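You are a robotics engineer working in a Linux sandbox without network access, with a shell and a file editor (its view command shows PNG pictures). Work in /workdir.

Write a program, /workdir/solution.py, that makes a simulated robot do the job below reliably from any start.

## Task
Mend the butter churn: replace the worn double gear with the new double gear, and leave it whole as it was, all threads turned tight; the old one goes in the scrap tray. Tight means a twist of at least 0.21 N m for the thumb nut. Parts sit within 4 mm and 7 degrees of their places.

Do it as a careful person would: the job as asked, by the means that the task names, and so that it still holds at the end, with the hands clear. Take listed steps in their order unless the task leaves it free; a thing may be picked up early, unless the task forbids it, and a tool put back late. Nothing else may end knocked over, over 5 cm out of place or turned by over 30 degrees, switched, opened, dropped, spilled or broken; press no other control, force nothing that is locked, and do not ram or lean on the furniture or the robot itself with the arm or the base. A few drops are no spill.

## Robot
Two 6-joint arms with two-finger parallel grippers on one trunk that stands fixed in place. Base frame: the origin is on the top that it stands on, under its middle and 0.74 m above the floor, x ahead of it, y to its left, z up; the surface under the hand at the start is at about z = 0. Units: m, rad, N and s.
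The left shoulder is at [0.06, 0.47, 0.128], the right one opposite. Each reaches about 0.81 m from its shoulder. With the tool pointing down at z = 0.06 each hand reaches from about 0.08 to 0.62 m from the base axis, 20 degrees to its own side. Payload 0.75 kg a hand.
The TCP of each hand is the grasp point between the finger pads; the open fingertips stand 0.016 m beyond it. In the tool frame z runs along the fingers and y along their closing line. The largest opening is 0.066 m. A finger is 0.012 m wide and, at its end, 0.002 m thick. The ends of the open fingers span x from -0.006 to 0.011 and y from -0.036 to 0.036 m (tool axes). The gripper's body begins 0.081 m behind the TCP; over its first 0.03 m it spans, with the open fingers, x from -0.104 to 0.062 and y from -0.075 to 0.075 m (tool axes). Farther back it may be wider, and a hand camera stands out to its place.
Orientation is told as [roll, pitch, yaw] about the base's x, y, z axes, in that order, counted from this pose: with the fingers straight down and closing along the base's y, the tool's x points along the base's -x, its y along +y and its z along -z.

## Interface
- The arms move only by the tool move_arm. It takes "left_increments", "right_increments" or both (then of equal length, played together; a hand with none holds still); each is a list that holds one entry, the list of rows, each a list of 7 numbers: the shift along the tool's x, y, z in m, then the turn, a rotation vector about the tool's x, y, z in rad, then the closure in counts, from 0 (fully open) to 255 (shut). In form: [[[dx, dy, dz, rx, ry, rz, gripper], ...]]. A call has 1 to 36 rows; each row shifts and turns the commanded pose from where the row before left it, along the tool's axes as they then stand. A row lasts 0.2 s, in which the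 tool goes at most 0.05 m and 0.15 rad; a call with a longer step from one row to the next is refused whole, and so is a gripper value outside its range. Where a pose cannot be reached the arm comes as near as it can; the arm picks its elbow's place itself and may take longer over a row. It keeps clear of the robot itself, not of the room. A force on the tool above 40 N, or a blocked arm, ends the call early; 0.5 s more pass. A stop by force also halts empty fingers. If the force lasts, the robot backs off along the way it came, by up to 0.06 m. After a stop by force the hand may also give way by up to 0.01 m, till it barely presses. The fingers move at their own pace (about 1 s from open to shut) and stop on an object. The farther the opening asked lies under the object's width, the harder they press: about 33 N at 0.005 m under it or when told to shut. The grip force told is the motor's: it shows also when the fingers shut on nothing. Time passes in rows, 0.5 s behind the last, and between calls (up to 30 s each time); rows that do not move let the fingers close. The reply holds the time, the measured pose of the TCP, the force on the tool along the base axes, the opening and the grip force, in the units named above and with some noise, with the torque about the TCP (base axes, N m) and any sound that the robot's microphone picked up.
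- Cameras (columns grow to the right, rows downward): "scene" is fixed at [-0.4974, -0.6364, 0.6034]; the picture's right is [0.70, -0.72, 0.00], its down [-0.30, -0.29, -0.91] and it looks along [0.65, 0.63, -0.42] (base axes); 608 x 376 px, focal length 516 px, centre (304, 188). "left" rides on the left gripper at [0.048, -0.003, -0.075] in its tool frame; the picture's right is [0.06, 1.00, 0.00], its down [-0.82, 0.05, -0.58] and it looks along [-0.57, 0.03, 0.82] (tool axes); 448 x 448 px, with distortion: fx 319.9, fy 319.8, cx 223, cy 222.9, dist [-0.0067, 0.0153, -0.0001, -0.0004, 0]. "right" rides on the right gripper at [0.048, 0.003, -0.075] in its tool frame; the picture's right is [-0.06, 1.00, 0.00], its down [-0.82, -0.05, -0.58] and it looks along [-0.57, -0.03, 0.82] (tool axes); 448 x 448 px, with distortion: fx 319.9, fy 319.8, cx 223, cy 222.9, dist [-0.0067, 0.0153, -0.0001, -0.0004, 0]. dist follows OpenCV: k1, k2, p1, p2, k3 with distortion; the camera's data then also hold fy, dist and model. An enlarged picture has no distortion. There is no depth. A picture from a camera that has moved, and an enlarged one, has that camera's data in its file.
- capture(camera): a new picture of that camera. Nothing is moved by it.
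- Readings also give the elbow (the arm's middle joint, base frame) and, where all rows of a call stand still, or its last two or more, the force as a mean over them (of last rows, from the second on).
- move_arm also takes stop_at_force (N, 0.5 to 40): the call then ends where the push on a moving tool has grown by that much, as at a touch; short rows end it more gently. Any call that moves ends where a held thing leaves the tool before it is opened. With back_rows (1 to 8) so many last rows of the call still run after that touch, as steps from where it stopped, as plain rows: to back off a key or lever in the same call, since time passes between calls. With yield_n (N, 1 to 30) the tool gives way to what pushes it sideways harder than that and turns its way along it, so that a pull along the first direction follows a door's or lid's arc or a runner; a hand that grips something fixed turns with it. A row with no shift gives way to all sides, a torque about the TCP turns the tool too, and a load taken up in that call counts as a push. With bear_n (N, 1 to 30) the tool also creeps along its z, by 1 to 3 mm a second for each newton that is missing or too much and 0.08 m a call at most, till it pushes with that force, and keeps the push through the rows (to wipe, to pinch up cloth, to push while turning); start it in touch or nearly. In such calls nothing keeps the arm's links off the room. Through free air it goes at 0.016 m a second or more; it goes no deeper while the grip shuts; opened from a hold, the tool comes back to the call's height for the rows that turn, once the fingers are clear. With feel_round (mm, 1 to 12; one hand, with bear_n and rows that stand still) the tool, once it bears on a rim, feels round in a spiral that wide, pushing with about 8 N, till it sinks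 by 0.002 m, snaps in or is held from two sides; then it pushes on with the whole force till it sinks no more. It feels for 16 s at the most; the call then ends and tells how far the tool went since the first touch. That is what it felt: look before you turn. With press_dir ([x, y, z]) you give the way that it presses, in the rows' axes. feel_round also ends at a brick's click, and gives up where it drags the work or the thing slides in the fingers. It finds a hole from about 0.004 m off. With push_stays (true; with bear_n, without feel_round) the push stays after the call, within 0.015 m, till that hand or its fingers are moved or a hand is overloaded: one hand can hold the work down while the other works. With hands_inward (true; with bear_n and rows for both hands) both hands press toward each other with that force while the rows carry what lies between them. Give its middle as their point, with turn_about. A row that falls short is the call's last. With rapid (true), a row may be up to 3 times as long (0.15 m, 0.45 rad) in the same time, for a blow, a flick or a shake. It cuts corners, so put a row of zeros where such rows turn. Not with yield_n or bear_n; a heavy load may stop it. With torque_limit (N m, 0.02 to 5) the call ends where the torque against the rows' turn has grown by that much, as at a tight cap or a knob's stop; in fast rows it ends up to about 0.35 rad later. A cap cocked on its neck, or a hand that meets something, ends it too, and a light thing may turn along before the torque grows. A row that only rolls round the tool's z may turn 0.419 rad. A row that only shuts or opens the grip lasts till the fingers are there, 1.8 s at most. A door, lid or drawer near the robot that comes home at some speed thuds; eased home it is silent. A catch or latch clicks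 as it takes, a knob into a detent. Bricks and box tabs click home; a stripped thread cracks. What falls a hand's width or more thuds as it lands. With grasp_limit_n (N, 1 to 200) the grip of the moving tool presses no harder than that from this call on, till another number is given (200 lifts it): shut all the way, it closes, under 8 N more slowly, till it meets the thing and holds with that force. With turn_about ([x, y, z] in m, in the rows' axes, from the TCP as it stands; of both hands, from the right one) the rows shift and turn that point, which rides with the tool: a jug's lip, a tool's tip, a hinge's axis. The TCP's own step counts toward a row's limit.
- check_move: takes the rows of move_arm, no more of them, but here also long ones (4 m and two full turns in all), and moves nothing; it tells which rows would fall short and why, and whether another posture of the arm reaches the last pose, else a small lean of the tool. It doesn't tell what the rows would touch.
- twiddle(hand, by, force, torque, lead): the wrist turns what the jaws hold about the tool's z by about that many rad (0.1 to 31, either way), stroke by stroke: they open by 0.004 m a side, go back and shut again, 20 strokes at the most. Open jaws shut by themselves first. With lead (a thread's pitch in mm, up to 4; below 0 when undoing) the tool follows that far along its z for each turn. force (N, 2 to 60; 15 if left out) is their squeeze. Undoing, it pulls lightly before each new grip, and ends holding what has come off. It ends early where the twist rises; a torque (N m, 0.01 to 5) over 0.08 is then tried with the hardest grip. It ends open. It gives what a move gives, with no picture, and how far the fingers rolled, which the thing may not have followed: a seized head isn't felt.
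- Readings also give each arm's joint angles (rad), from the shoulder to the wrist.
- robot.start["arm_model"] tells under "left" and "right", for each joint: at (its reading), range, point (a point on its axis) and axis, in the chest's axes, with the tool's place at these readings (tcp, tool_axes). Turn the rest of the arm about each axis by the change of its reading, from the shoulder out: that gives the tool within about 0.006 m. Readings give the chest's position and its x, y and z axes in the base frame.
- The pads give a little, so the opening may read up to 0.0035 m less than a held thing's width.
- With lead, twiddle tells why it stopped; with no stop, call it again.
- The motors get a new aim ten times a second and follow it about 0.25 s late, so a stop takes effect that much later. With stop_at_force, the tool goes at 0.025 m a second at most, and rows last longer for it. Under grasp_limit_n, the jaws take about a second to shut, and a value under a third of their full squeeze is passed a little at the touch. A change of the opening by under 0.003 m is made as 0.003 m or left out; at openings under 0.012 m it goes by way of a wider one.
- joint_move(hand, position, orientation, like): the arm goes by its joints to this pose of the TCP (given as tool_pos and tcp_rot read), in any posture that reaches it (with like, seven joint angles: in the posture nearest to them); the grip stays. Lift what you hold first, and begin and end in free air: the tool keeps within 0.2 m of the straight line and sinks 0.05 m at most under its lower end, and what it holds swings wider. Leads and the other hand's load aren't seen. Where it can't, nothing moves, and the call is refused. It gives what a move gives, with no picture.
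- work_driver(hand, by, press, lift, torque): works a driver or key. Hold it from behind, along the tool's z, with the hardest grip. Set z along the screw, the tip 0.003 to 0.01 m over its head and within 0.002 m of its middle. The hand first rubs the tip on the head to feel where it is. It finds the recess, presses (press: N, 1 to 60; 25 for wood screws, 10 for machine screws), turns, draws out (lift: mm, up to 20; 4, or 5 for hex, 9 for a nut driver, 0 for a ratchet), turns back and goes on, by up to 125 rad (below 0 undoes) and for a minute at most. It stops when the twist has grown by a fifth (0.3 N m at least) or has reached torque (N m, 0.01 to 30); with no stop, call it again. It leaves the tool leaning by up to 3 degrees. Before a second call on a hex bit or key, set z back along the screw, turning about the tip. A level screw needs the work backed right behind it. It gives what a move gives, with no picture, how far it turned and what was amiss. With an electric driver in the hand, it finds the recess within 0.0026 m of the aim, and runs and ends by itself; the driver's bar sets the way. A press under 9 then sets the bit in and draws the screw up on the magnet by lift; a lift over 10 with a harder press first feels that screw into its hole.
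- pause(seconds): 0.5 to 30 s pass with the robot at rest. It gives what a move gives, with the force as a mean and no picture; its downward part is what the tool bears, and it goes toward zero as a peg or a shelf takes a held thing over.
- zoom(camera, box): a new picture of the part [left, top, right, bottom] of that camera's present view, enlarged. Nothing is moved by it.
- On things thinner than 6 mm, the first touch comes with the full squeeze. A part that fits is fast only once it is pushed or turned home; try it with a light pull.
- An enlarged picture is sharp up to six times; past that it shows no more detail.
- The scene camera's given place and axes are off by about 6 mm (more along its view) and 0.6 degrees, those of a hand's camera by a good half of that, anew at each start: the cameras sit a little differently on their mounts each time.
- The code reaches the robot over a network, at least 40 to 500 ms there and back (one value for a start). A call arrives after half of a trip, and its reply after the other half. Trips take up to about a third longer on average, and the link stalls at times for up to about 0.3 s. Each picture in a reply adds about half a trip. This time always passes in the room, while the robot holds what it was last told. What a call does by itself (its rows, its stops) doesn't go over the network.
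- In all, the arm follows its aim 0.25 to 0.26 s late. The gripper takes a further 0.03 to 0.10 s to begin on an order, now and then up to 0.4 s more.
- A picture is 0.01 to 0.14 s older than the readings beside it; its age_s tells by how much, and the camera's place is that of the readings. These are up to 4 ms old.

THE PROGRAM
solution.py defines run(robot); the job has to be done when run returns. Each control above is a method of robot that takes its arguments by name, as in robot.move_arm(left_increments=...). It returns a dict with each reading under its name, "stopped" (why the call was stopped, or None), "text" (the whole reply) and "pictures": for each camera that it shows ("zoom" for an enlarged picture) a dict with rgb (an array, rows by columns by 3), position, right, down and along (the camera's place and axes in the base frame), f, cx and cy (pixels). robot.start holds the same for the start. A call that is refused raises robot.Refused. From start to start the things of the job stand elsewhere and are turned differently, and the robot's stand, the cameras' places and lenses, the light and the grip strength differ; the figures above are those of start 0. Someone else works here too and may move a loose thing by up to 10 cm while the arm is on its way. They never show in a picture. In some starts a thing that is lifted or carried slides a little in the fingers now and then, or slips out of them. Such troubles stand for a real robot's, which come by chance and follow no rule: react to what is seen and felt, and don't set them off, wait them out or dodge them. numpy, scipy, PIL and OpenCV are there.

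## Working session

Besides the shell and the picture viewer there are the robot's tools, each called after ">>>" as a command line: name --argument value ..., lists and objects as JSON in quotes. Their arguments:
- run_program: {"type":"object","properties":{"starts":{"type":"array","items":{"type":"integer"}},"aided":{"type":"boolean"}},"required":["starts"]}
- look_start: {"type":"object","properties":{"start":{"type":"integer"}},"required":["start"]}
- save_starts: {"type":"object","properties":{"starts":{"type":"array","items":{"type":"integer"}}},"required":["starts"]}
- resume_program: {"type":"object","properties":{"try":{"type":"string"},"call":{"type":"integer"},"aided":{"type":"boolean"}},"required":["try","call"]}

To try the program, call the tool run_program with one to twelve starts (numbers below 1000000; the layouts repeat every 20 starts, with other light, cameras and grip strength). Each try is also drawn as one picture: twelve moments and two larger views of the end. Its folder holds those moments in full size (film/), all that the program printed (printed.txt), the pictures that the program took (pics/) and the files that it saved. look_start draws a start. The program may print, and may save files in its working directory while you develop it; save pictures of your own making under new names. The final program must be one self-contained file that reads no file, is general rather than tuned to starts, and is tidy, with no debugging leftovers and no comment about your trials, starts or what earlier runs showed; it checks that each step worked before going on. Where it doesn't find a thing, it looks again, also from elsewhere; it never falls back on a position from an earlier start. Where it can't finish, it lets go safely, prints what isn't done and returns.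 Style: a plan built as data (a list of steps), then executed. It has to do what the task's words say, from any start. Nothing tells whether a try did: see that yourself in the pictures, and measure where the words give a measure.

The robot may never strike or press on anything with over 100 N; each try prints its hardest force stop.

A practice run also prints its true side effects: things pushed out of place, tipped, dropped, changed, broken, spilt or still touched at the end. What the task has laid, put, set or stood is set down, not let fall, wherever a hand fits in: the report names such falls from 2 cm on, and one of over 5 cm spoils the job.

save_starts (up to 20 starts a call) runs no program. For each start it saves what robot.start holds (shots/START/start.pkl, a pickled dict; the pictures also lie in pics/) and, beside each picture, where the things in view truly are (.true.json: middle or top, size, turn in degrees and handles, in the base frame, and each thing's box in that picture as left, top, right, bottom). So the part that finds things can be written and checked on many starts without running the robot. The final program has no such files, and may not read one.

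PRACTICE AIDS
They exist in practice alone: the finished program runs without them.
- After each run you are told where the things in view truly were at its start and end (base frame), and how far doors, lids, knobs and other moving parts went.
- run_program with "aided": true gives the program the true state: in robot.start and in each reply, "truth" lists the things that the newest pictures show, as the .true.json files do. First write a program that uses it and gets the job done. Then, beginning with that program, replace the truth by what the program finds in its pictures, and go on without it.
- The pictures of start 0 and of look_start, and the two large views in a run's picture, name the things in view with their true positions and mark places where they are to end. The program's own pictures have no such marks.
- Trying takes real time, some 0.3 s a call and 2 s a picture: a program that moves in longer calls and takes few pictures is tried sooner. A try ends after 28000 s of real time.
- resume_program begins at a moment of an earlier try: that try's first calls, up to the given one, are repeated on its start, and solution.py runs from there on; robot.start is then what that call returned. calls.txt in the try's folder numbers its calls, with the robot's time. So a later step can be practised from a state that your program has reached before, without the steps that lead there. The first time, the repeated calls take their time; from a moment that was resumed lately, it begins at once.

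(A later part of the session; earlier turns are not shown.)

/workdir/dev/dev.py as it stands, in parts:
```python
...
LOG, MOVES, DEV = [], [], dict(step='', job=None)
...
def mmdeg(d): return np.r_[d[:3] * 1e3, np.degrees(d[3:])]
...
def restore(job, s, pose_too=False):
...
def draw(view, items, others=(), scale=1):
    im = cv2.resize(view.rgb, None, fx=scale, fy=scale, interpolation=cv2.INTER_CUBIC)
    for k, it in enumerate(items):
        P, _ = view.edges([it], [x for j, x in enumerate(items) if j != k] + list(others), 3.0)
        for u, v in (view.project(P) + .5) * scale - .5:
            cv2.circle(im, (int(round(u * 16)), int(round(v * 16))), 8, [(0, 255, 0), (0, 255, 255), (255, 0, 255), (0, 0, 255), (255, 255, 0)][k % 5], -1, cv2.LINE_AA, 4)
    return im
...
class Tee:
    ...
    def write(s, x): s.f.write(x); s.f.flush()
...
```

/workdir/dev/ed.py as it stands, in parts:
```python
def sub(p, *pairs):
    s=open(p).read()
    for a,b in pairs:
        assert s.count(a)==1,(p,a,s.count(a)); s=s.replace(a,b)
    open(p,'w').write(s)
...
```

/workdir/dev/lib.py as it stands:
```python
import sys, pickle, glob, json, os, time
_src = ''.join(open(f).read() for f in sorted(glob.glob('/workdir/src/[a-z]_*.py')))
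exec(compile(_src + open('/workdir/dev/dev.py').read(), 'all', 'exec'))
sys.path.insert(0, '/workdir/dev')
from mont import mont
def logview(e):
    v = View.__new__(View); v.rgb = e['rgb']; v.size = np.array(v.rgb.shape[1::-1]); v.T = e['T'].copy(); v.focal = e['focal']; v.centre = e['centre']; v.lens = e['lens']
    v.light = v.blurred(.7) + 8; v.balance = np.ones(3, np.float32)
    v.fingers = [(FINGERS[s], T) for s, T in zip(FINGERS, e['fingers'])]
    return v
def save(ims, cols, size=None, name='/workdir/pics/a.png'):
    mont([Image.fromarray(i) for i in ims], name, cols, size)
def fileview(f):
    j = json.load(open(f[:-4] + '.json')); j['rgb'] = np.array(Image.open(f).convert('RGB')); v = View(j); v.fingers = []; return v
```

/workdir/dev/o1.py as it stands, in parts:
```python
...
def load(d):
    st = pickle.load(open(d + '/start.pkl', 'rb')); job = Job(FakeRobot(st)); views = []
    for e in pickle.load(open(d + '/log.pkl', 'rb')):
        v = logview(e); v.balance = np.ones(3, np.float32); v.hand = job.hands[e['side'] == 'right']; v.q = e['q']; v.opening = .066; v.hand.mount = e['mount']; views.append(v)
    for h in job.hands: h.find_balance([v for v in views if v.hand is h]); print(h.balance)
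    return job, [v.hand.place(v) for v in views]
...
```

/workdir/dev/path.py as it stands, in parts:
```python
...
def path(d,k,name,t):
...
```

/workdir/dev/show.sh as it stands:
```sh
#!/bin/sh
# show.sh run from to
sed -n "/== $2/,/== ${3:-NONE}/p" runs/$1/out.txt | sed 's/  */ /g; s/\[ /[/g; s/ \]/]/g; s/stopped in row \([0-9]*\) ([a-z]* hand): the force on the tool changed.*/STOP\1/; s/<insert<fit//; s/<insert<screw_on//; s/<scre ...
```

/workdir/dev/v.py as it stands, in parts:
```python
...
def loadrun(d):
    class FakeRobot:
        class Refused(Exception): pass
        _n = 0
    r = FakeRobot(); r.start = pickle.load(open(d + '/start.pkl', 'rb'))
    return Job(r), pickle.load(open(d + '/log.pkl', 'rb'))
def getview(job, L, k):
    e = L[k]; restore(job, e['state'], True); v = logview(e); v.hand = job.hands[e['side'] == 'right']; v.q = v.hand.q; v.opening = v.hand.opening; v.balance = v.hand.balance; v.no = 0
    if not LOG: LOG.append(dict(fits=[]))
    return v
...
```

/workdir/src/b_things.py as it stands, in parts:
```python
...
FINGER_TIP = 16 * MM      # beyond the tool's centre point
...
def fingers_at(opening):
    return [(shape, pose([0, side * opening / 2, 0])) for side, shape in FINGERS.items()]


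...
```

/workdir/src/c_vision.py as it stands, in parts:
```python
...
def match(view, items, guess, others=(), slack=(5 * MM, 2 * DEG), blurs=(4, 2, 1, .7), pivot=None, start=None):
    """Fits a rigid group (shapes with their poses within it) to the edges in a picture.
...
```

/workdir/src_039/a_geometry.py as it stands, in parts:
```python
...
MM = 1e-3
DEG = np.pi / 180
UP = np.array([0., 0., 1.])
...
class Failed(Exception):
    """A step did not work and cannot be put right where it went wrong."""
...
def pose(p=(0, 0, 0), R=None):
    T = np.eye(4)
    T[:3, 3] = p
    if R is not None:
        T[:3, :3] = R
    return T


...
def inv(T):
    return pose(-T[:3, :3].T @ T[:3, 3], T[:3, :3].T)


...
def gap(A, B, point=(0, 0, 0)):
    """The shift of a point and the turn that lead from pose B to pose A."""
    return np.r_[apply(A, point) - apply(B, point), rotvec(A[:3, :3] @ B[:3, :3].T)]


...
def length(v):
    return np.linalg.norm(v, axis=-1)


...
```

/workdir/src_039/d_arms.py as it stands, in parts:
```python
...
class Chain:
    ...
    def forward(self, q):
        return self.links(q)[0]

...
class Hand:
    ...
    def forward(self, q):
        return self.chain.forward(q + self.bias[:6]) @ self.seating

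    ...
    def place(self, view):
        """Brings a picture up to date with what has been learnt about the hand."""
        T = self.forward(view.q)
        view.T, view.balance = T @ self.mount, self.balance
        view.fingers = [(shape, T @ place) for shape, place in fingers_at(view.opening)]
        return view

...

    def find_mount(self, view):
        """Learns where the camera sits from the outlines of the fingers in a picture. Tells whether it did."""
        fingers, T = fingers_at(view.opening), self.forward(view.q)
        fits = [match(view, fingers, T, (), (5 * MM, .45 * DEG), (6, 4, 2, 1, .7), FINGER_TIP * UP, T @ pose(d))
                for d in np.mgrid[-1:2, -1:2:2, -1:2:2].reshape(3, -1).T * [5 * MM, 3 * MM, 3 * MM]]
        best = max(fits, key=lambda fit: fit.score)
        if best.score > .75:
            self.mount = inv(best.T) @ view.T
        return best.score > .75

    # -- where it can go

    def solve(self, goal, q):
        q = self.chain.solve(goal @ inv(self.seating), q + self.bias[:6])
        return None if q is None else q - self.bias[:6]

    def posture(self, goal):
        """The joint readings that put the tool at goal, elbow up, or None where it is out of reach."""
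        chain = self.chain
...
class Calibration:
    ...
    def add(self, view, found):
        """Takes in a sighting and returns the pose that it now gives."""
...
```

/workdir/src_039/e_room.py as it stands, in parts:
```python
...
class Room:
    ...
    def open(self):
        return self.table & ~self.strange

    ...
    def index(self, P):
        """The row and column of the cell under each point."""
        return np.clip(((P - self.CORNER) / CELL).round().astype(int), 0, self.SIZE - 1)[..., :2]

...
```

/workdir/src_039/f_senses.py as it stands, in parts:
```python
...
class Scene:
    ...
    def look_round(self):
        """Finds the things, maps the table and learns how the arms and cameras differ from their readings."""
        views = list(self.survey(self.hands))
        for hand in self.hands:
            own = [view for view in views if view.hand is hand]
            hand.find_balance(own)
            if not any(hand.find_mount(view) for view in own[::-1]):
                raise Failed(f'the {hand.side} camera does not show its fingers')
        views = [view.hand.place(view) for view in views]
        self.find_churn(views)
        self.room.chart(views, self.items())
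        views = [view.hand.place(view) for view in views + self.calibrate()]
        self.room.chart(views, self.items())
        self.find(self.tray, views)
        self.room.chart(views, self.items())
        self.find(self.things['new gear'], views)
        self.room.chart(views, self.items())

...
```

>>> run_program --starts '[120,125,124,137]' --aided true

```text
start 120: the program ran to its end; ended at 1253 s after 573 calls; force stops 0; side effects: none; picture: runs/039_start120/film.png
truly, at the start (base frame, m): churn frame middle [0.046, -0.198, 0.096], turned -58.0 degrees; churn jar middle [0.046, -0.198, 0.078], turned -58.0 degrees; churn paddle middle [0.046, -0.198, 0.094], turned -58.0 degrees; gear plate middle [0.046, -0.198, 0.148], turned -58.0 degrees; new double gear middle [0.123, -0.028, 0.011], turned 51.0 degrees; crank gear middle [0.046, -0.198, 0.183], turned -58.0 degrees; gear bridge middle [0.046, -0.198, 0.16], turned -58.0 degrees; churn crank middle [0.05, -0.196, 0.208], turned -58.0 degrees; crank cap middle [0.046, -0.198, 0.211], turned -58.0 degrees; thumb nut middle [0.008, -0.137, 0.186], turned -58.0 degrees; thumb nut middle [0.084, -0.259, 0.186], turned -58.0 degrees; worn double gear middle [0.018, -0.215, 0.153], turned -58.0 degrees; door gable middle [0.33, 0.525, 0.073], turned 90.0 degrees; window gable middle [0.27, 0.525, 0.073], turned 90.0 degrees; leaflet middle [0.377, -0.234, 0.133], turned -99.0 degrees; gingerbread wall middle [0.39, 0.525, 0.045], turned 90.0 degrees
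truly, at the end (base frame, m): churn frame middle [0.046, -0.198, 0.096], turned -58.0 degrees; churn jar middle [0.046, -0.198, 0.078], turned -58.0 degrees; churn paddle middle [0.046, -0.199, 0.094], turned -58.0 degrees; gear plate middle [0.046, -0.198, 0.148], turned -58.0 degrees; new double gear middle [0.019, -0.216, 0.153], turned 86.0 degrees; crank gear middle [0.046, -0.199, 0.183], turned -58.0 degrees; gear bridge middle [0.045, -0.199, 0.16], turned -58.0 degrees; crank collar middle [0.046, -0.199, 0.182], turned -58.0 degrees; churn crank middle [0.05, -0.197, 0.208], turned -59.0 degrees; crank cap middle [0.046, -0.199, 0.21], turned -27.0 degrees; thumb nut middle [0.008, -0.137, 0.185], turned 126.0 degrees; thumb nut middle [0.084, -0.26, 0.185], turned 147.0 degrees; worn double gear middle [0.09, 0.148, 0.015], turned -73.0 degrees; churn scrap top [0.089, 0.146, 0.004], turned -73.0 degrees; window gable middle [0.27, 0.525, 0.073], turned 90.0 degrees; door gable middle [0.33, 0.525, 0.073], turned 90.0 degrees

start 125: the program ran to its end; ended at 1189 s after 620 calls; force stops 0; side effects: none; picture: runs/039_start125/film.png
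truly, at the start (base frame, m): churn frame middle [0.053, -0.173, 0.096], turned -82.0 degrees; churn jar middle [0.053, -0.173, 0.078], turned -82.0 degrees; churn paddle middle [0.053, -0.173, 0.094], turned -82.0 degrees; gear plate middle [0.053, -0.173, 0.148], turned -82.0 degrees; small gear middle [0.053, -0.173, 0.148], turned -82.0 degrees; crank gear middle [0.053, -0.173, 0.183], turned -82.0 degrees; gear bridge middle [0.053, -0.173, 0.16], turned -82.0 degrees; crank collar middle [0.053, -0.173, 0.183], turned -82.0 degrees; churn crank middle [0.057, -0.172, 0.208], turned -82.0 degrees; crank cap middle [0.053, -0.173, 0.211], turned -82.0 degrees; thumb nut middle [0.042, -0.101, 0.186], turned -82.0 degrees; thumb nut middle [0.063, -0.244, 0.186], turned -82.0 degrees; worn double gear middle [0.021, -0.177, 0.153], turned -82.0 degrees; window gable middle [0.32, 0.575, 0.073], turned 90.0 degrees; leaflet middle [0.297, -0.26, 0.133], turned -85.0 degrees; door gable middle [0.38, 0.575, 0.073], turned 90.0 degrees
truly, at the end (base frame, m): churn frame middle [0.053, -0.173, 0.096], turned -82.0 degrees; churn jar middle [0.053, -0.173, 0.078], turned -82.0 degrees; churn paddle middle [0.053, -0.173, 0.094], turned -82.0 degrees; gear plate middle [0.053, -0.173, 0.148], turned -82.0 degrees; small gear middle [0.053, -0.173, 0.148], turned -84.0 degrees; new double gear middle [0.02, -0.178, 0.153], turned -45.0 degrees; crank gear middle [0.052, -0.173, 0.183], turned -83.0 degrees; gear bridge middle [0.053, -0.173, 0.16], turned -82.0 degrees; crank collar middle [0.052, -0.173, 0.182], turned -21.0 degrees; churn crank middle [0.056, -0.172, 0.208], turned -83.0 degrees; crank cap middle [0.052, -0.173, 0.21], turned -22.0 degrees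; thumb nut middle [0.043, -0.102, 0.185], turned -106.0 degrees; thumb nut middle [0.063, -0.244, 0.185], turned -145.0 degrees; window gable middle [0.32, 0.575, 0.073], turned 90.0 degrees; door gable middle [0.38, 0.575, 0.073], turned 90.0 degrees; leaflet middle [0.297, -0.26, 0.133], turned -85.0 degrees

start 124: the program ran to its end; ended at 1255 s after 593 calls; force stops 0; side effects: none; picture: runs/039_start124/film.png
truly, at the start (base frame, m): churn frame middle [0.027, -0.202, 0.096], turned -74.0 degrees; churn jar middle [0.027, -0.202, 0.078], turned -74.0 degrees; churn paddle middle [0.027, -0.202, 0.094], turned -74.0 degrees; gear plate middle [0.027, -0.202, 0.148], turned -74.0 degrees; new double gear middle [0.166, 0.026, 0.011], turned -160.0 degrees; crank gear middle [0.027, -0.202, 0.183], turned -74.0 degrees; gear bridge middle [0.027, -0.202, 0.16], turned -74.0 degrees; churn crank middle [0.031, -0.2, 0.208], turned -74.0 degrees; crank cap middle [0.027, -0.202, 0.211], turned -74.0 degrees; thumb nut middle [0.007, -0.132, 0.186], turned -74.0 degrees; thumb nut middle [0.047, -0.271, 0.186], turned -74.0 degrees; worn double gear middle [-0.005, -0.211, 0.153], turned -74.0 degrees; churn scrap top [0.289, 0.086, 0.004], turned 81.0 degrees; door gable middle [0.33, 0.525, 0.073], turned 90.0 degrees; window gable middle [0.27, 0.525, 0.073], turned 90.0 degrees; leaflet middle [0.38, -0.319, 0.133], turned -78.0 degrees
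truly, at the end (base frame, m): churn frame middle [0.027, -0.202, 0.096], turned -74.0 degrees; churn jar middle [0.027, -0.202, 0.078], turned -74.0 degrees; churn paddle middle [0.027, -0.201, 0.094], turned -75.0 degrees; gear plate middle [0.026, -0.201, 0.148], turned -74.0 degrees; new double gear middle [-0.005, -0.21, 0.153], turned -146.0 degrees; crank gear middle [0.027, -0.202, 0.183], turned -73.0 degrees; gear bridge middle [0.027, -0.202, 0.16], turned -74.0 degrees; churn crank middle [0.031, -0.2, 0.208], turned -74.0 degrees; crank cap middle [0.026, -0.201, 0.21], turned -14.0 degrees; thumb nut middle [0.007, -0.133, 0.185], turned -177.0 degrees; worn double gear middle [0.288, 0.088, 0.015], turned 172.0 degrees; churn scrap top [0.289, 0.086, 0.004], turned 81.0 degrees; window gable middle [0.27, 0.525, 0.073], turned 90.0 degrees; leaflet middle [0.38, -0.319, 0.133], turned -78.0 degrees; biscuit rack middle [0.36, 0.525, 0.011], turned 90.0 degrees; gingerbread wall middle [0.45, 0.525, 0.045], turned 90.0 degrees

start 137: the program ran to its end; ended at 313 s after 126 calls; force stops 0; side effects: none; picture: runs/039_start137/film.png
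truly, at the start (base frame, m): churn frame middle [0.112, -0.23, 0.096], turned -71.0 degrees; churn jar middle [0.112, -0.23, 0.078], turned -71.0 degrees; churn paddle middle [0.112, -0.23, 0.094], turned -71.0 degrees; gear plate middle [0.112, -0.23, 0.148], turned -71.0 degrees; new double gear middle [0.142, 0.153, 0.011], turned -140.0 degrees; crank gear middle [0.112, -0.23, 0.183], turned -71.0 degrees; gear bridge middle [0.112, -0.23, 0.16], turned -71.0 degrees; churn crank middle [0.116, -0.229, 0.208], turned -71.0 degrees; crank cap middle [0.112, -0.23, 0.211], turned -71.0 degrees; thumb nut middle [0.088, -0.162, 0.186], turned -71.0 degrees; worn double gear middle [0.081, -0.241, 0.153], turned -71.0 degrees; window gable middle [0.32, 0.575, 0.073], turned 90.0 degrees; door gable middle [0.38, 0.575, 0.073], turned 90.0 degrees; leaflet middle [0.436, -0.205, 0.133], turned -99.0 degrees; gingerbread wall middle [0.44, 0.575, 0.045], turned 90.0 degrees; biscuit rack middle [0.41, 0.575, 0.011], turned 90.0 degrees
truly, at the end (base frame, m): churn frame middle [0.112, -0.23, 0.096], turned -71.0 degrees; churn jar middle [0.112, -0.23, 0.078], turned -71.0 degrees; churn paddle middle [0.112, -0.23, 0.094], turned -71.0 degrees; gear plate middle [0.112, -0.23, 0.148], turned -71.0 degrees; new double gear middle [0.142, 0.153, 0.011], turned -140.0 degrees; crank gear middle [0.112, -0.23, 0.183], turned -72.0 degrees; gear bridge middle [0.112, -0.23, 0.16], turned -71.0 degrees; churn crank middle [0.12, 0.062, 0.021], turned 31.0 degrees; crank cap middle [0.123, 0.058, 0.024], turned 29.0 degrees; thumb nut middle [0.088, -0.162, 0.186], turned -71.0 degrees; thumb nut middle [0.136, -0.298, 0.186], turned -71.0 degrees; worn double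 gear middle [0.081, -0.241, 0.153], turned -71.0 degrees; window gable middle [0.32, 0.575, 0.073], turned 90.0 degrees; door gable middle [0.38, 0.575, 0.073], turned 90.0 degrees; gingerbread wall middle [0.44, 0.575, 0.045], turned 90.0 degrees; biscuit rack middle [0.41, 0.575, 0.011], turned 90.0 degrees
aside cap: the cap found no level place on the table
lay_aside cap: the cap found no level place on the table
lay_aside cap: the cap found no level place on the table
lay_aside cap: the cap found no level place on the table
Not done: lay_aside cap; lay_aside crank; lay_aside collar; unscrew first nut; unscrew second nut; lay_aside bridge; lay_aside crank gear; scrap worn gear; fit new gear; fit crank gear; fit bridge; screw_on second nut; screw_on first nut; fit collar; fit crank; fit cap; rest
```

```bash
cd /workdir; for r in 120 125 124; do echo $r; grep -E '^[a-z]|TWIST|LOST' runs/039_start$r/out.txt | cut -c1-110; done; W=200 sh dev/show.sh 039_start137 'lay_aside cap' | head -32; grep -A4 '^bias' runs/039_start137/out.txt;  python3 dev/v.py runs/039_start137 3 520 23:29
```

```text
120
bias
    TWIST 0.3 True grip 33.1 ['fingers rolled: 0.122', 'strokes: 2', 'stopped: the twist at the wrist rose to 
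    TWIST 0.3 True grip 32.8 ['fingers rolled: 0.122', 'strokes: 2', 'stopped: the twist at the wrist rose to 
125
bias
    TWIST 0.3 True grip 32.8 ['fingers rolled: 0.0', 'strokes: 2', 'stopped: the twist at the wrist rose to th
    TWIST 0.3 True grip 32.7 ['fingers rolled: 0.105', 'strokes: 2', 'stopped: the twist at the wrist rose to 
124
bias
    TWIST 0.3 True grip 33.4 ['fingers rolled: 0.122', 'strokes: 2', 'stopped: the twist at the wrist rose to 
    TWIST 0.3 True grip 32.4 ['fingers rolled: 0.0', 'strokes: 2', 'stopped: the twist at the wrist rose to th
== lay_aside cap from call 54
 l #55 t152 travel<rest<travel p [259.1 458.31 363.47] r0.01 miss [-0.91 -1.49 2.94 -0.5 -0.55 -0.58] F [0.6 -1.1 1.9] Mz 0.03 w66.0 
 r #56 t159 travel<reach_for<take p [112.55 -229.11 247.3] r0.51 miss [0.05 0.8 -1.69 -0.81 -0.41 0.49] F [0.8 2. 1.] Mz 0.00 w35.0 
 see[24] churn True 0.87/1453 change [-1.78 3.61 0.91 -0.36 -0.04 0.06] tilt 0.4 z 0.9
 see[24] cap True 0.81/126 change [-0.05 0.05 0.19 0.3 -0.12 0.01] place [-0.06 -0.03 0.19 0.21 0.25 0.01]
 r #58 t160 go<reach_for<take p [110.16 -226.89 242.67] r0.53 miss [-0.37 -1.02 0.56 0.1 -0.34 -0.07] F [-0.6 1. 1.9] Mz 0.00 w35.0 
 r #59 t162 go<reach_for<take p [111.09 -226.72 230.37] r0.52 miss [0.51 -0.84 6.26 0.41 -0.16 -0.11] F [-0.1 -1.3 0.4] Mz -0.01 w35.0 STOP5
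 r #60 t163 go<reach_for<take p [110.3 -224.44 249.27] r0.52 miss [-0.21 1.41 -0.84 0.31 -0.01 0.14] F [-0.2 -1.8 -1.6] Mz 0.02 w35.0 
 r #61 t166 travel<reach_for<take p [111.83 -227.49 250.48] r1.04 miss [0.43 -0.3 0.38 -0.53 -0.06 0.11] F [-0.1 2.4 0.5] Mz -0.02 w35.0 
 see[25] churn True 0.90/1456 change [1.13 -0.38 0.11 0.11 0.28 -0.05] tilt 0.3 z 1.0
 see[25] cap True 0.78/119 change [-0.36 -0.1 0.06 -0.05 -0.34 -0.19] place [-0.09 -0.4 0.25 0.51 0.09 -0.18]
 r #63 t168 go<reach_for<take p [112.36 -228.26 241.82] r1.05 miss [-0.07 -0.43 -0.46 0.06 -0.07 -0.29] F [0.1 1.7 0.8] Mz 0.03 w35.0 
 r #64 t170 go<reach_for<take p [113.04 -227.81 224.01] r1.03 miss [0.54 0.01 -0.28 0.17 0.19 0.32] F [0.8 0.2 0.5] Mz -0.01 w35.0 
 r #65 t171 grip<lift<take p [113.16 -228.19 223.8] r1.03 miss F [1. -1.4 3.4] Mz 0.02 w22.4 
 r #66 t173 go<lift<take p [113.19 -227.75 238.99] r1.03 miss [0.06 0.47 0.18 -0.4 0.11 -0.02] F [0.6 -1.1 -3.3] Mz 0.04 w22.4 
 r #67 t177 travel<bring<park p [240.63 -186.65 58.73] r0.01 miss [-1.33 0.33 -0.78 0.06 0.37 -0.14] F [0.2 0.6 -0.5] Mz -0.01 w22.4 
 see[26] cap True 0.86/133 change [-2.07 2.74 -0.14 -1.22 -0.38 0.06] tilt 1.2 z 39.1
 r #69 t179 go<touch_down<park p [242.25 -187.9 35.94] r-0.01 miss [-1.92 2.23 1.29 -0.16 -0.12 -0.07] F [-2.7 -1.1 10.4] Mz -0.01 w22.4 
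 r #70 t181 go<touch_down<park p [242.34 -187.79 35.85] r-0.01 miss [-1.83 2.35 28.2 -0.06 -0.18 -0.07] F [0.9 2.1 2.6] Mz 0.01 w22.4 STOP3
 r #71 t182 go<touch_down<park p [242.36 -187.83 35.93] r-0.02 miss [-1.82 2.3 28.28 0.09 0.05 0.05] F [0.4 0.2 3.5] Mz -0.02 w22.4 STOP2
 r #72 t184 go<touch_down<park p [242.56 -191.21 55.52] r-0.02 miss [-1.62 -1.07 -4.13 -0.44 0.1 0.07] F [0.4 0.1 -2.8] Mz 0.00 w22.4 
lay_aside cap: the cap found no level place on the table
 r #73 t186 travel<bring<park p [213.99 -130.02 61.63] r-0.02 miss [-0.15 -0.53 1.98 -0.03 -0.02 -0.09] F [0.8 0.5 -0.1] Mz 0.04 w22.4 
 see[27] cap True 0.80/123 change [0.01 0.09 0.04 -0.19 -0.28 -0.09] tilt 0.4 z 42.0
 r #75 t188 go<touch_down<park p [215.47 -129.59 36.86] r-0.04 miss [1.24 0.04 2.27 0.32 -0.18 0.28] F [-0.9 -1.5 10.7] Mz -0.01 w22.4 
 r #76 t190 go<touch_down<park p [215.63 -129.18 36.67] r-0.03 miss [1.4 0.45 29.08 0.46 -0.16 -0.34] F [0.2 1.4 0.8] Mz 0.04 w22.4 STOP4
 r #77 t191 go<touch_down<park p [214.68 -131.45 36.6] r-0.03 miss [0.45 -1.82 29. -0.27 0.16 -0.19] F [0.2 0.8 0.9] Mz 0.00 w22.4 STOP3
 r #78 t192 go<touch_down<park p [214.24 -132.04 55.11] r-0.03 miss [0.01 -2.4 -4.48 -1.48 0.7 0.04] F [0. 0.1 -2.1] Mz -0.04 w22.4 
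lay_aside cap: the cap found no level place on the table
 r #79 t197 travel<bring<park p [270.29 -104.85 62.28] r-1.57 miss [0.18 0.9 2.69 0.76 -0.63 -0.04] F [0.5 0.4 -0.1] Mz 0.02 w22.4 
 see[28] cap True 0.93/143 change [-0.1 0.01 0.14 -0.18 -0.73 0.03] tilt 1.5 z 42.8
 r #81 t199 go<touch_down<park p [269.76 -105.79 37.69] r-1.60 miss [-0.71 0.04 3.24 -0.3 -0.01 0.6] F [-2.1 -2.8 10.7] Mz -0.04 w22.4 
bias
   [-0.72 -0.67  0.47  4.02 -1.07  5.78  0.4  -0.21  0.02  0.34 -0.03  0.09]
   [ 2.63 -0.57 -1.66 -1.53  0.22 -0.33  1.44 -0.26 -0.18 -0.19  0.43 -0.01]
   ('churn', array([ 110.46, -232.24,    0.  ]), -71)
   ('new gear', array([142.65, 151.79,   0.15]), 4)
```

View /workdir/pics/a.png

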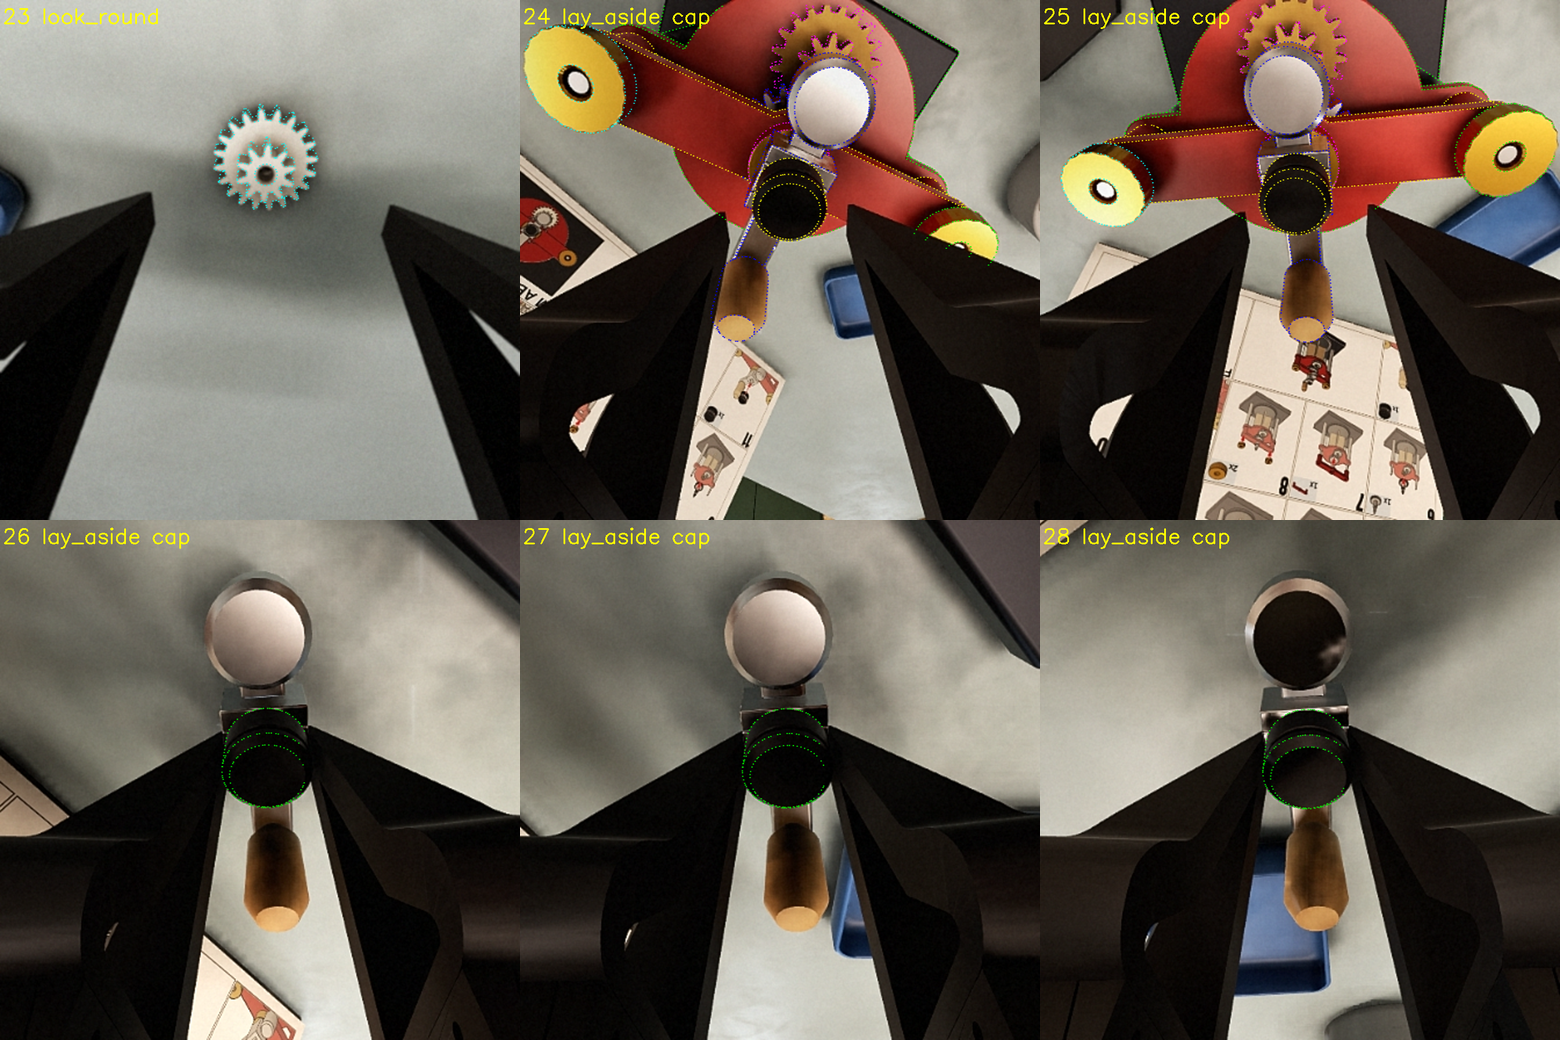

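```bash
cd /workdir; cat > dev/t25.py <<'EOF'
exec(open('/workdir/dev/v.py').read().split("if __name__")[0])
seen=set(); ims=[]
for r in sorted(glob.glob('runs/*'))[::-1][:int(sys.argv[1])]:
    n=int(r.split('start')[1]); fs=sorted(glob.glob(r+'/state_*.pkl'))
    if n in seen or not os.path.exists(r+'/log.pkl') or len(fs)<2: continue
    job,L=loadrun(r)
    if not L or L[0]['tag']!='look_round': continue
    seen.add(n); nominal=[h.mount.copy() for h in job.hands]; restore(job,pickle.load(open(fs[1],'rb')))
    print(n,*[mmdeg(gap(h.mount,m)).round(1) for h,m in zip(job.hands,nominal)], job.hands[1].bias[6:9]*1e3)
job,L=loadrun('runs/039_start137')
for k in (11,24,26):
    v=getview(job,L,k); 
    if k==11: restore(job,L[24]['state']); v.hand.place(v)
    ims.append(draw(v,v.fingers,(),2))
save(ims,3,600)
EOF
OMP_NUM_THREADS=1 python3 dev/t25.py 45
```

```text
137 [ 4.3 -3.6 -2.3 -0.1  0.1 -0.1] [4.9 6.2 4.8 1.2 0.2 2.5] [ 1.44 -0.26 -0.18]
125 [-1.  -2.3 -0.4 -0.3  0.3 -0.7] [-0.2 -2.5 -3.9  0.1 -0.1  0. ] [ 0.09 -0.07  0.1 ]
124 [ 0.5 -3.  -5.   0.   0.1 -0.5] [-1.6 -1.8  2.4  0.3 -0.2  0.2] [ 0.17  0.24 -0.  ]
120 [ 2.4  1.  -6.8 -0.4 -0.  -0. ] [-3.8  1.4  0.9  0.1  0.2  0.1] [ 0.3   0.21 -0.01]
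118 [ 0.1 -3.   3.2 -0.1 -0.1 -0.2] [-3.2  0.2  4.4 -0.1 -0.   0.1] [0.18 0.08 0.03]
114 [-0.3 -0.2 -3.7 -0.3 -0.  -0.1] [-0.5 -2.5 -5.   0.1  0.1  0.4] [ 0.21 -0.13  0.01]
116 [-5.5  1.   7.3 -0.2 -0.1  0.1] [-3.1 -3.1 -4.4  0.3  0.2  0. ] [0.37 0.04 0.01]
115 [ 0.  -1.2  1.2 -0.  -0.2 -0.1] [-0.9 -0.7  2.7  0.3 -0.  -0.4] [ 0.36 -0.    0.03]
108 [ 2.7 -0.6 -2.3 -0.   0.2  0.1] [ 0.7 -1.1 -0.   0.6  0.1  0. ] [ 0.1   0.01 -0.06]
107 [-0.1  0.4 -2.9 -0.6 -0.1 -0. ] [-2.4 -1.4 -2.  -0.   0.6 -0.1] [0.26 0.   0.07]
99 [-2.8  1.3  2.  -0.3 -0.1 -0.1] [-0.5 -1.6 -2.3  0.  -0.4  0.2] [0.45 0.04 0.04]
98 [-2.9  0.5  1.7 -0.2 -0.1 -0.2] [ 0.4 -2.5 -5.2  0.2 -0.1  0.1] [0.23 0.04 0.03]
97 [ 0.9 -3.2 -5.5 -0.  -0.  -0.2] [ 7.2  2.2 -6.7  0.2 -0.   0.6] [0.29 0.01 0.01]
106 [-1.   1.4 -3.2 -0.1  0.2 -0. ] [ 0.9  2.  -2.3 -0.1 -0.1  0.4] [ 0.25 -0.08  0.06]
103 [-3.8  2.4  5.5 -0.2 -0.4 -0.2] [-0.9  0.8  2.1  0.5  0.1  0.2] [0.26 0.11 0.02]
102 [-0.9 -1.5  0.8 -0.2 -0.3 -0.2] [-2.2  1.3 -0.6  0.1 -0.2  0.2] [ 0.11 -0.28  0.19]
96 [-2.4  0.5  3.6 -0.3  0.1  0. ] [-8.9  0.6  7.5  0.3  0.1  0.3] [ 0.27  0.13 -0.02]
93 [-1.6  1.5  2.7  0.3  0.2 -0.2] [ 0.3  1.9  0.9 -0.2 -0.4  0.7] [ 0.36 -0.21  0.05]
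92 [ 0.7  1.2 -5.5 -0.1  0.2 -0.1] [-4.6 -0.1  9.1  0.1 -0.1 -0.3] [0.18 0.08 0.  ]
90 [ 2.3 -4.3  1.8  0.2  0.  -0.1] [ 0.6 -2.3 -1.4  0.1  0.   0.1] [ 0.33 -0.09 -0.03]
94 [ 1.4 -4.1 -0.2 -0.2 -0.  -0. ] [ 3.5 -1.4  3.5  0.4 -0.1  0.1] [ 0.22 -0.08  0.01]
88 [ 0.2  4.2  5.  -0.   0.2 -0.1] [ 1.9 -2.5  5.2  0.2 -0.1 -0.1] [ 0.26 -0.07 -0.02]
85 [ 3.  -2.6 -5.1 -0.  -0.  -0.2] [ 1.4  1.1 -3.3 -0.   0.2  0.3] [0.1  0.01 0.02]
73 [ 1.  -4.   0.9 -0.1 -0.2 -0. ] [ 1.1 -1.8 -0.2  0.4 -0.2 -0. ] [ 0.13 -0.26  0.  ]
72 [-3.2 -2.5  6.5 -0.   0.  -0.4] [ 0.7  2.6 -2.   0.3  0.2  0.1] [-0.16  0.03  0.02]
71 [-2.   1.3 -4.2 -0.4  0.1 -0.2] [ 4.2  3.2 -2.6  0.4 -0.2  0. ] [-0.12 -0.06 -0.13]
68 [-2.5  0.9  5.8  0.1 -0.5 -0.5] [-2.3 -2.1  5.6 -0.  -0.2  0.2] [-0.13  0.05 -0.01]
65 [-1.2 -1.7 -1.  -0.3 -0.4 -0.3] [-3.3 -1.7  6.3  0.1  0.1  0.4] [0.02 0.03 0.1 ]
60 [-4.8 -2.2  3.4  0.2 -0.4 -0.4] [-2.2  4.  -0.4  0.2 -0.1  0.2] [-0.08  0.1   0.01]
43 [ 5.1 -0.7 -1.3 -0.5 -0.  -0.2] [-0.2 -1.6 -2.   0.1 -0.3  0. ] [-0.26  0.02 -0.04]
41 [ 0.7 -1.5  2.2  0.   0.  -0.3] [ 0.9 -1.9 -2.4  0.1  0.1  0.1] [ 0.03 -0.12 -0.12]
51 [-2.6 -1.5 -2.2  0.   0.  -0.3] [-2.2  1.6  7.   0.4 -0.4 -0. ] [-0.16 -0.12 -0.02]
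50 [-0.9 -1.6 -3.3 -0.3 -0.  -0.1] [-3.3  1.1  1.9  0.2 -0.1  0.4] [ 0.03 -0.14 -0.01]
49 [-4.4  2.1  2.6 -0.2 -0.1  0. ] [ 5.   6.  -0.3 -0.1 -0.1  0.4] [ 0.18 -0.28  0.04]
47 [-2.9  3.2 -0.6 -0.1 -0.4 -0.1] [ 0.8  0.6 -0.8  0.3  0.3  0.1] [ 0.04 -0.02 -0.1 ]
46 [ 1.7 -3.3 -2.2  0.  -0.  -0.2] [ 2.5  1.2 -2.8  0.  -0.   0.2] [-0.13 -0.12 -0.04]
```

View /workdir/pics/a.png

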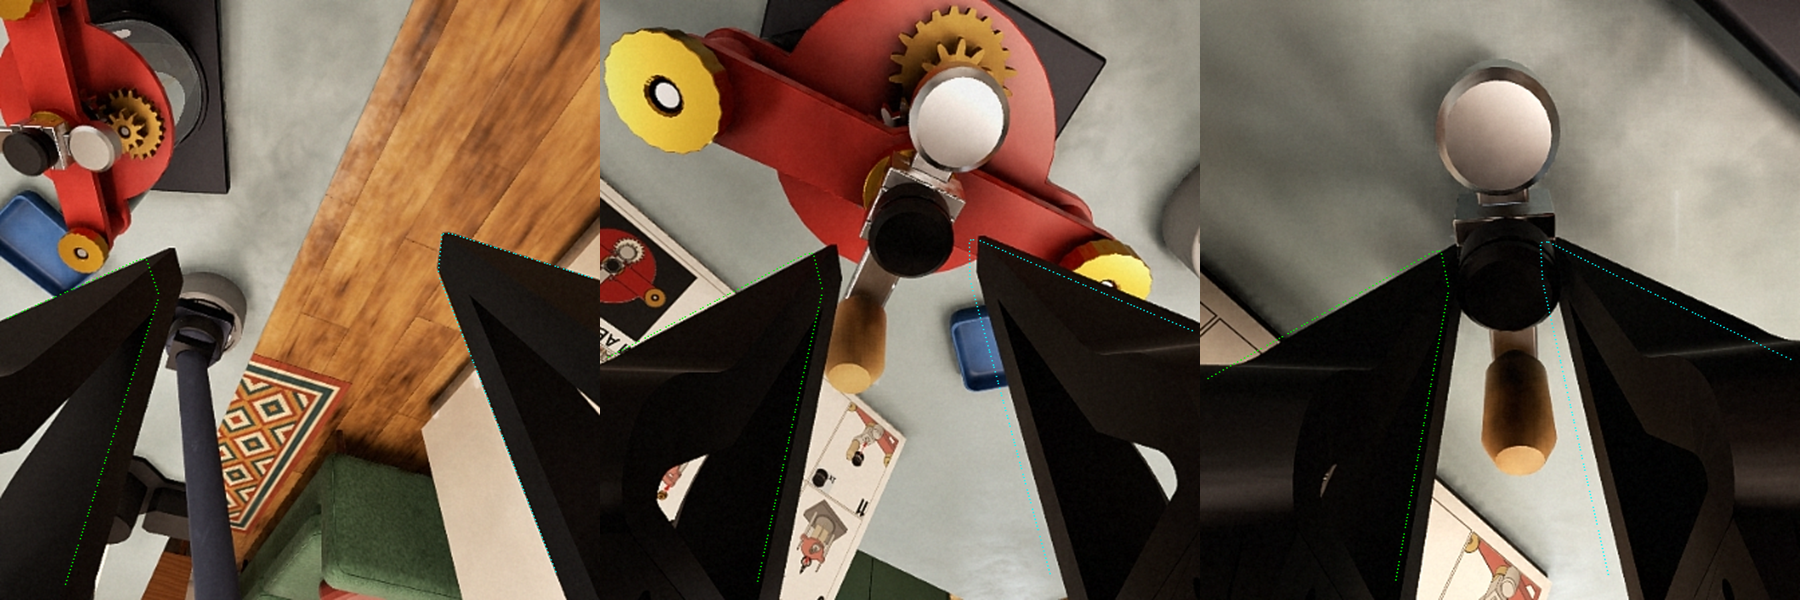

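```bash
cd /workdir; cat > dev/t26.py <<'EOF'
exec(open('/workdir/dev/v.py').read().split("if __name__")[0])
job,L=loadrun('runs/039_start137')
for k in range(12):
    view=getview(job,L,k); self=view.hand
    fingers, T = fingers_at(view.opening), self.forward(view.q)
    fits = [match(view, fingers, T, (), (5 * MM, .45 * DEG), (6, 4, 2, 1, .7), FINGER_TIP * UP, T @ pose(d))
            for d in np.mgrid[-1:2, -1:2:2, -1:2:2].reshape(3, -1).T * [5 * MM, 3 * MM, 3 * MM]]
    print(k, *['%.2f %s'%(f.score, mmdeg(gap(inv(f.T)@view.T,self.mount)).round(1)) for f in sorted(fits,key=lambda f:-f.score)[:12:5]])
EOF
OMP_NUM_THREADS=1 python3 dev/t26.py
```

```text
0 1.00 [ 4.4 -3.5 -2.3 -0.1  0.1 -0.1] 0.88 [1.5 2.3 6.4 0.4 0.  1.8] 0.53 [-6.4  2.2 -7.3 -0.1  0.3  0.2]
1 0.99 [ 4.3 -3.6 -2.2 -0.1  0.1 -0.1] 0.90 [1.4 2.4 6.4 0.6 0.1 1.8] 0.51 [-4.1  2.3  6.4  0.1  0.1 -0. ]
2 0.99 [ 4.3 -3.7 -2.3 -0.1  0.1 -0.2] 0.90 [1.4 2.1 6.2 0.5 0.1 1.6] 0.41 [-5.7  1.7 -8.2 -0.  -0.  -0. ]
3 0.99 [ 4.2 -3.8 -2.3 -0.1  0.1 -0.2] 0.90 [1.4 2.2 6.5 0.5 0.1 1.7] 0.55 [-4.6  2.5  1.4 -0.   0.1  0.3]
4 0.98 [ 4.3 -3.9 -2.2 -0.2  0.1 -0.2] 0.91 [1.4 2.2 6.5 0.5 0.1 1.7] 0.42 [-6.5  2.4 -2.8 -0.1  0.1 -0.1]
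5 0.99 [ 4.3 -3.6 -2.3 -0.1  0.1 -0.1] 0.91 [1.4 2.2 6.2 0.4 0.2 1.7] 0.44 [-5.3  2.4  0.6 -0.2 -0.1  0.1]
6 0.94 [4.8 6.3 4.7 1.3 0.3 2.5] 0.73 [ 3.2  1.6 -9.2  0.3  0.3 -0.1] 0.55 [-0.3  4.2 -0.1  0.1 -0.4  0.3]
7 0.94 [4.8 6.4 4.7 1.3 0.3 2.6] 0.64 [ 3.3  1.6 -9.4  0.4  0.2 -0.2] 0.49 [-1.4  0.5  3.8  0.2 -0.1  0.1]
8 0.94 [ 5.4 -6.7  4.1 -0.3  0.3 -2. ] 0.62 [ 4.1  1.9 -4.2  0.5  0.1  0. ] 0.46 [-5.2  1.8  6.2  0.  -0.1 -0.4]
9 0.89 [5.  6.2 4.8 1.3 0.2 2.5] 0.64 [ 3.3 -4.5 -9.9  0.1  0.3 -0.7] 0.53 [-0.1  3.7  5.7  0.4  0.2 -0.4]
10 0.92 [ 5.3 -6.7  4.  -0.3  0.3 -2. ] 0.52 [  2.9  -3.4 -14.1   0.3   0.1  -0.1] 0.41 [-5.6  6.3 -1.1  0.2 -0.1  0. ]
11 0.95 [4.9 6.2 4.8 1.2 0.2 2.5] 0.60 [ 3.5  2.1 -7.8  0.5  0.2  0.1] 0.41 [-5.5  3.1  8.6  0.2 -0.1  0.3]
```

```bash
cd /workdir; python3 - <<'EOF'
exec(open('dev/ed.py').read())
s=open('src/d_arms.py').read()
a=s.index("    def find_mount(self, view):"); b=s.index("    # -- where it can go")
s=s[:a]+'''    def find_mount(self, views):
        """Learns where the camera sits from the outlines of the fingers in its pictures.

        A fit that turns the camera on its mount is doubted, for it may have taken an inner edge for the outline.
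        """
        shifts, fits = np.array(list(product((-12, -6, 0, 6, 12), (-8, -4, 0, 4, 8), (-9, -3, 3, 9)))) * MM, []
        for view in views:
            T = self.forward(view.q)
            for shift in shifts:
                fit = match(view, fingers_at(view.opening), T, (), (5 * MM, .45 * DEG), (8, 6, 4, 2, 1, .7),
                            FINGER_TIP * UP, T @ pose(shift))
                fits.append((fit.score - .1 * length(gap(fit.T, T)[3:]) / DEG, inv(fit.T) @ view.T))
            merit, mount = max(fits, key=lambda pair: pair[0])
            if merit > .88:
                break
        if merit < .75:
            raise Failed(f'the {self.side} camera does not show its fingers')
        self.mount = mount

'''+s[b:]
open('src/d_arms.py','w').write(s)
sub('src/f_senses.py',("""            if not any(hand.find_mount(view) for view in own[::-1]):
                raise Failed(f'the {hand.side} camera does not show its fingers')
""","""            hand.find_mount(own)
"""))
EOF
cat > dev/t26.py <<'EOF'
exec(open('/workdir/dev/v.py').read().split("if __name__")[0])
seen=set(); rng=np.random.default_rng(1); DEV['quiet']=True
for r in sorted(glob.glob('runs/*'))[::-1][:45][int(sys.argv[1])::2]:
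    n=int(r.split('start')[1]); fs=sorted(glob.glob(r+'/state_*.pkl'))
    if n in seen or not os.path.exists(r+'/log.pkl') or len(fs)<2: continue
    job,L=loadrun(r)
    if not L or L[0]['tag']!='look_round': continue
    seen.add(n); old=[h['mount'] for h in pickle.load(open(fs[1],'rb'))['hands']]; out=[]
    for h,m,ks in zip(job.hands,old,(range(6),range(6,12))):
        views=[getview(job,L,k) for k in ks]; t=time.time(); DEV['fits']=[]; h.find_mount(views); m1=h.mount.copy(); t=time.time()-t
        sc=max(f.score for f in DEV['fits']); nf=len(DEV['fits'])
        d=rng.choice([-1,1],3)*rng.uniform([5,3,5],[13,9,11])*MM; h.mount=pose(d)@m1; views=[h.place(v) for v in views]; DEV['fits']=[]; h.find_mount(views)
        out+=[mmdeg(gap(m1,m))[:3].round(1),'%.2f/%d %.0fs'%(sc,nf,t),'shifted',mmdeg(gap(h.mount,m1))[:3].round(1),len(DEV['fits'])]
    print(n,*out,flush=True)
EOF
(OMP_NUM_THREADS=1 python3 dev/t26.py 0 > /tmp/o0.txt &  OMP_NUM_THREADS=1 python3 dev/t26.py 1 > /tmp/o1.txt; wait); cat /tmp/o0.txt /tmp/o1.txt | sed 's/  */ /g'
```

```text
137 [0.1 0.2 0. ] 1.00/100 3s shifted [-0. -0. 0.] 100 [ 4.2 -6.4 -10.8] 1.00/100 4s shifted [-0.1 0.2 -0.1] 100
124 [0.1 0. 0.2] 1.00/100 3s shifted [ 0. -0.1 0. ] 100 [-0.1 0.1 -0.1] 0.98/100 3s shifted [ 0. 0.1 -0. ] 100
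118 [ 0. 0.1 -0. ] 1.00/100 3s shifted [ 0. -0. 0.] 100 [-0. 0. 0.] 1.00/100 3s shifted [0. 0. 0.] 100
116 [-0. -0. 0.] 0.99/100 3s shifted [ 0. -0. 0.] 100 [ 0. -0. 0.] 0.99/100 3s shifted [-0. 0. -0.] 100
108 [0.1 0. 0.1] 1.00/100 3s shifted [-0. 0. -0.] 100 [-0. 0.3 0.1] 1.00/100 3s shifted [-0. 0.1 0. ] 100
99 [0.1 0. 0.1] 1.00/100 3s shifted [ 0. -0.1 0. ] 100 [-0.2 -0. -0.2] 1.00/100 3s shifted [0. 0. 0.] 100
97 [0.1 0.1 0. ] 1.00/100 4s shifted [ 0. -0. -0.] 100 [ 0.1 -0.1 0.1] 1.00/100 3s shifted [ 0. 0.1 -0. ] 100
103 [0.1 0.1 0.1] 0.99/100 3s shifted [ 0.1 -0. 0.1] 100 [ 0.1 -0. 0.1] 0.99/100 3s shifted [-0. 0.1 -0. ] 100
96 [0. 0.1 0.1] 1.00/100 3s shifted [ 0. -0. 0.] 100 [-0. 0. 0.] 1.00/100 3s shifted [0. 0.1 0. ] 100
92 [ 0.1 -0.1 0.1] 0.98/100 4s shifted [-0. -0.1 -0. ] 100 [-0. 0.1 0. ] 1.00/100 4s shifted [ 0. -0. 0.] 100
94 [ 0. 0. -0.] 0.99/100 3s shifted [ 0. -0.1 0. ] 100 [-0. 0. 0.] 1.00/100 3s shifted [0. 0.1 0. ] 100
85 [0.7 0.1 0.1] 1.00/100 3s shifted [ 0. -0. 0.] 100 [0.5 0.2 0. ] 0.99/100 4s shifted [-0. 0.1 -0. ] 100
72 [ 0.6 -0.1 -0. ] 1.00/100 4s shifted [-0. -0.1 0. ] 100 [0.6 0. 0.1] 1.00/100 4s shifted [-0. 0.1 -0. ] 100
71 [ 0.7 -0.1 -0. ] 1.00/100 3s shifted [-0. -0.1 -0. ] 100 [ 0.7 0.2 -0.1] 0.97/100 4s shifted [0. 0.2 0.1] 100
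65 [ 0.6 -0. 0.1] 1.00/100 3s shifted [ 0.1 -0.1 0.1] 100 [ 0.5 0.1 -0. ] 0.99/100 3s shifted [-0. 0.1 0. ] 100
43 [ 0.7 0. -0. ] 0.99/100 3s shifted [-0. -0.2 0. ] 100 [ 0.6 0. -0. ] 1.00/100 3s shifted [0. 0. 0.] 100
51 [ 0.7 -0.1 -0.2] 0.99/100 3s shifted [-0. -0. -0.] 100 [0.6 0. 0.1] 1.00/100 3s shifted [0. 0.1 0. ] 100
49 [ 0.6 -0.1 -0.1] 0.99/100 3s shifted [ 0. -0.1 0. ] 100 [ 0.5 0.1 -0. ] 0.99/100 3s shifted [0. 0.1 0. ] 100
46 [0.6 0. 0. ] 1.00/100 3s shifted [ 0. -0. 0.] 100 [ 0.5 -0. 0.1] 1.00/100 4s shifted [-0. 0. 0.] 100
125 [0.1 0.1 0.1] 1.00/100 3s shifted [-0. -0.1 -0. ] 100 [-0. 0.2 0. ] 1.00/100 3s shifted [ 0. 0. -0.] 100
120 [0. 0. 0.] 1.00/100 3s shifted [ 0. -0.1 0. ] 100 [-0.1 0.2 0.1] 0.98/100 3s shifted [-0. 0.1 -0. ] 100
114 [0.1 0.1 0. ] 0.99/100 3s shifted [ 0. -0.1 0. ] 100 [ 0. -0.1 -0. ] 1.00/100 3s shifted [-0. 0.1 -0. ] 100
115 [ 0. 0.1 -0. ] 0.99/100 3s shifted [ 0. -0. 0.] 100 [-0.1 0.1 -0.1] 0.96/100 3s shifted [0. 0. 0.] 100
107 [ 0. -0. 0.] 0.99/100 4s shifted [ 0. -0.2 0.1] 100 [-0. 0.1 0.1] 1.00/100 3s shifted [-0.1 -0. -0.1] 100
98 [-0. -0. 0.] 1.00/100 4s shifted [ 0. -0.1 0. ] 100 [-0. 0. 0.] 0.99/100 3s shifted [0. 0.1 0. ] 100
106 [0. 0.1 0. ] 1.00/100 3s shifted [-0. -0. -0.1] 100 [-0.1 0. 0.1] 1.00/100 3s shifted [0. 0.1 0. ] 100
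102 [0. 0. 0.] 1.00/100 4s shifted [ 0. -0.1 0. ] 100 [ 0. -0. -0.1] 0.99/100 3s shifted [0. 0. 0.1] 100
93 [-0.1 -0.1 -0.1] 0.98/100 3s shifted [-0. 0. -0.] 100 [-0. 0. 0.1] 0.99/100 3s shifted [0.1 0.1 0.1] 100
90 [-0. -0. 0.] 1.00/100 3s shifted [-0. 0. 0.] 100 [ 0. -0. 0.1] 0.95/100 4s shifted [-0. 0. 0.] 100
88 [-0.1 -0.3 -0. ] 1.00/100 3s shifted [-0. -0.1 -0. ] 100 [-0.1 0.3 0.1] 1.00/100 3s shifted [0. 0.1 0. ] 100
73 [ 0.7 0.1 -0. ] 0.99/100 3s shifted [ 0. -0. 0.1] 100 [ 0.5 -0. -0. ] 1.00/100 3s shifted [0. 0.1 0. ] 100
71 [ 0.6 -0. 0. ] 0.99/100 4s shifted [-0. -0.1 -0. ] 100 [0.7 0.1 0.2] 0.99/100 4s shifted [0. 0.2 0.1] 100
68 [ 0.5 -0.2 0. ] 1.00/100 4s shifted [ 0. -0.1 0.1] 100 [ 0.5 0.3 -0.1] 1.00/100 4s shifted [0. 0.1 0. ] 100
60 [ 0.6 0.1 -0. ] 1.00/100 3s shifted [ 0.1 -0. 0.1] 100 [ 0.4 0.2 -0.1] 0.99/100 3s shifted [-0. 0.1 0. ] 100
41 [ 0.6 -0. -0.2] 1.00/100 4s shifted [-0. -0.1 -0. ] 100 [ 0.6 0.2 -0.1] 1.00/100 3s shifted [-0. 0.1 -0. ] 100
50 [0.5 0.1 0. ] 0.99/100 3s shifted [-0. -0.1 -0. ] 100 [ 0.5 -0.1 -0.1] 0.99/100 3s shifted [-0. 0.1 -0. ] 100
47 [ 0.6 -0.1 -0.2] 0.99/100 3s shifted [ 0.1 -0. 0.1] 100 [ 0.6 0.1 -0. ] 1.00/100 3s shifted [-0. 0.1 -0. ] 100
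```

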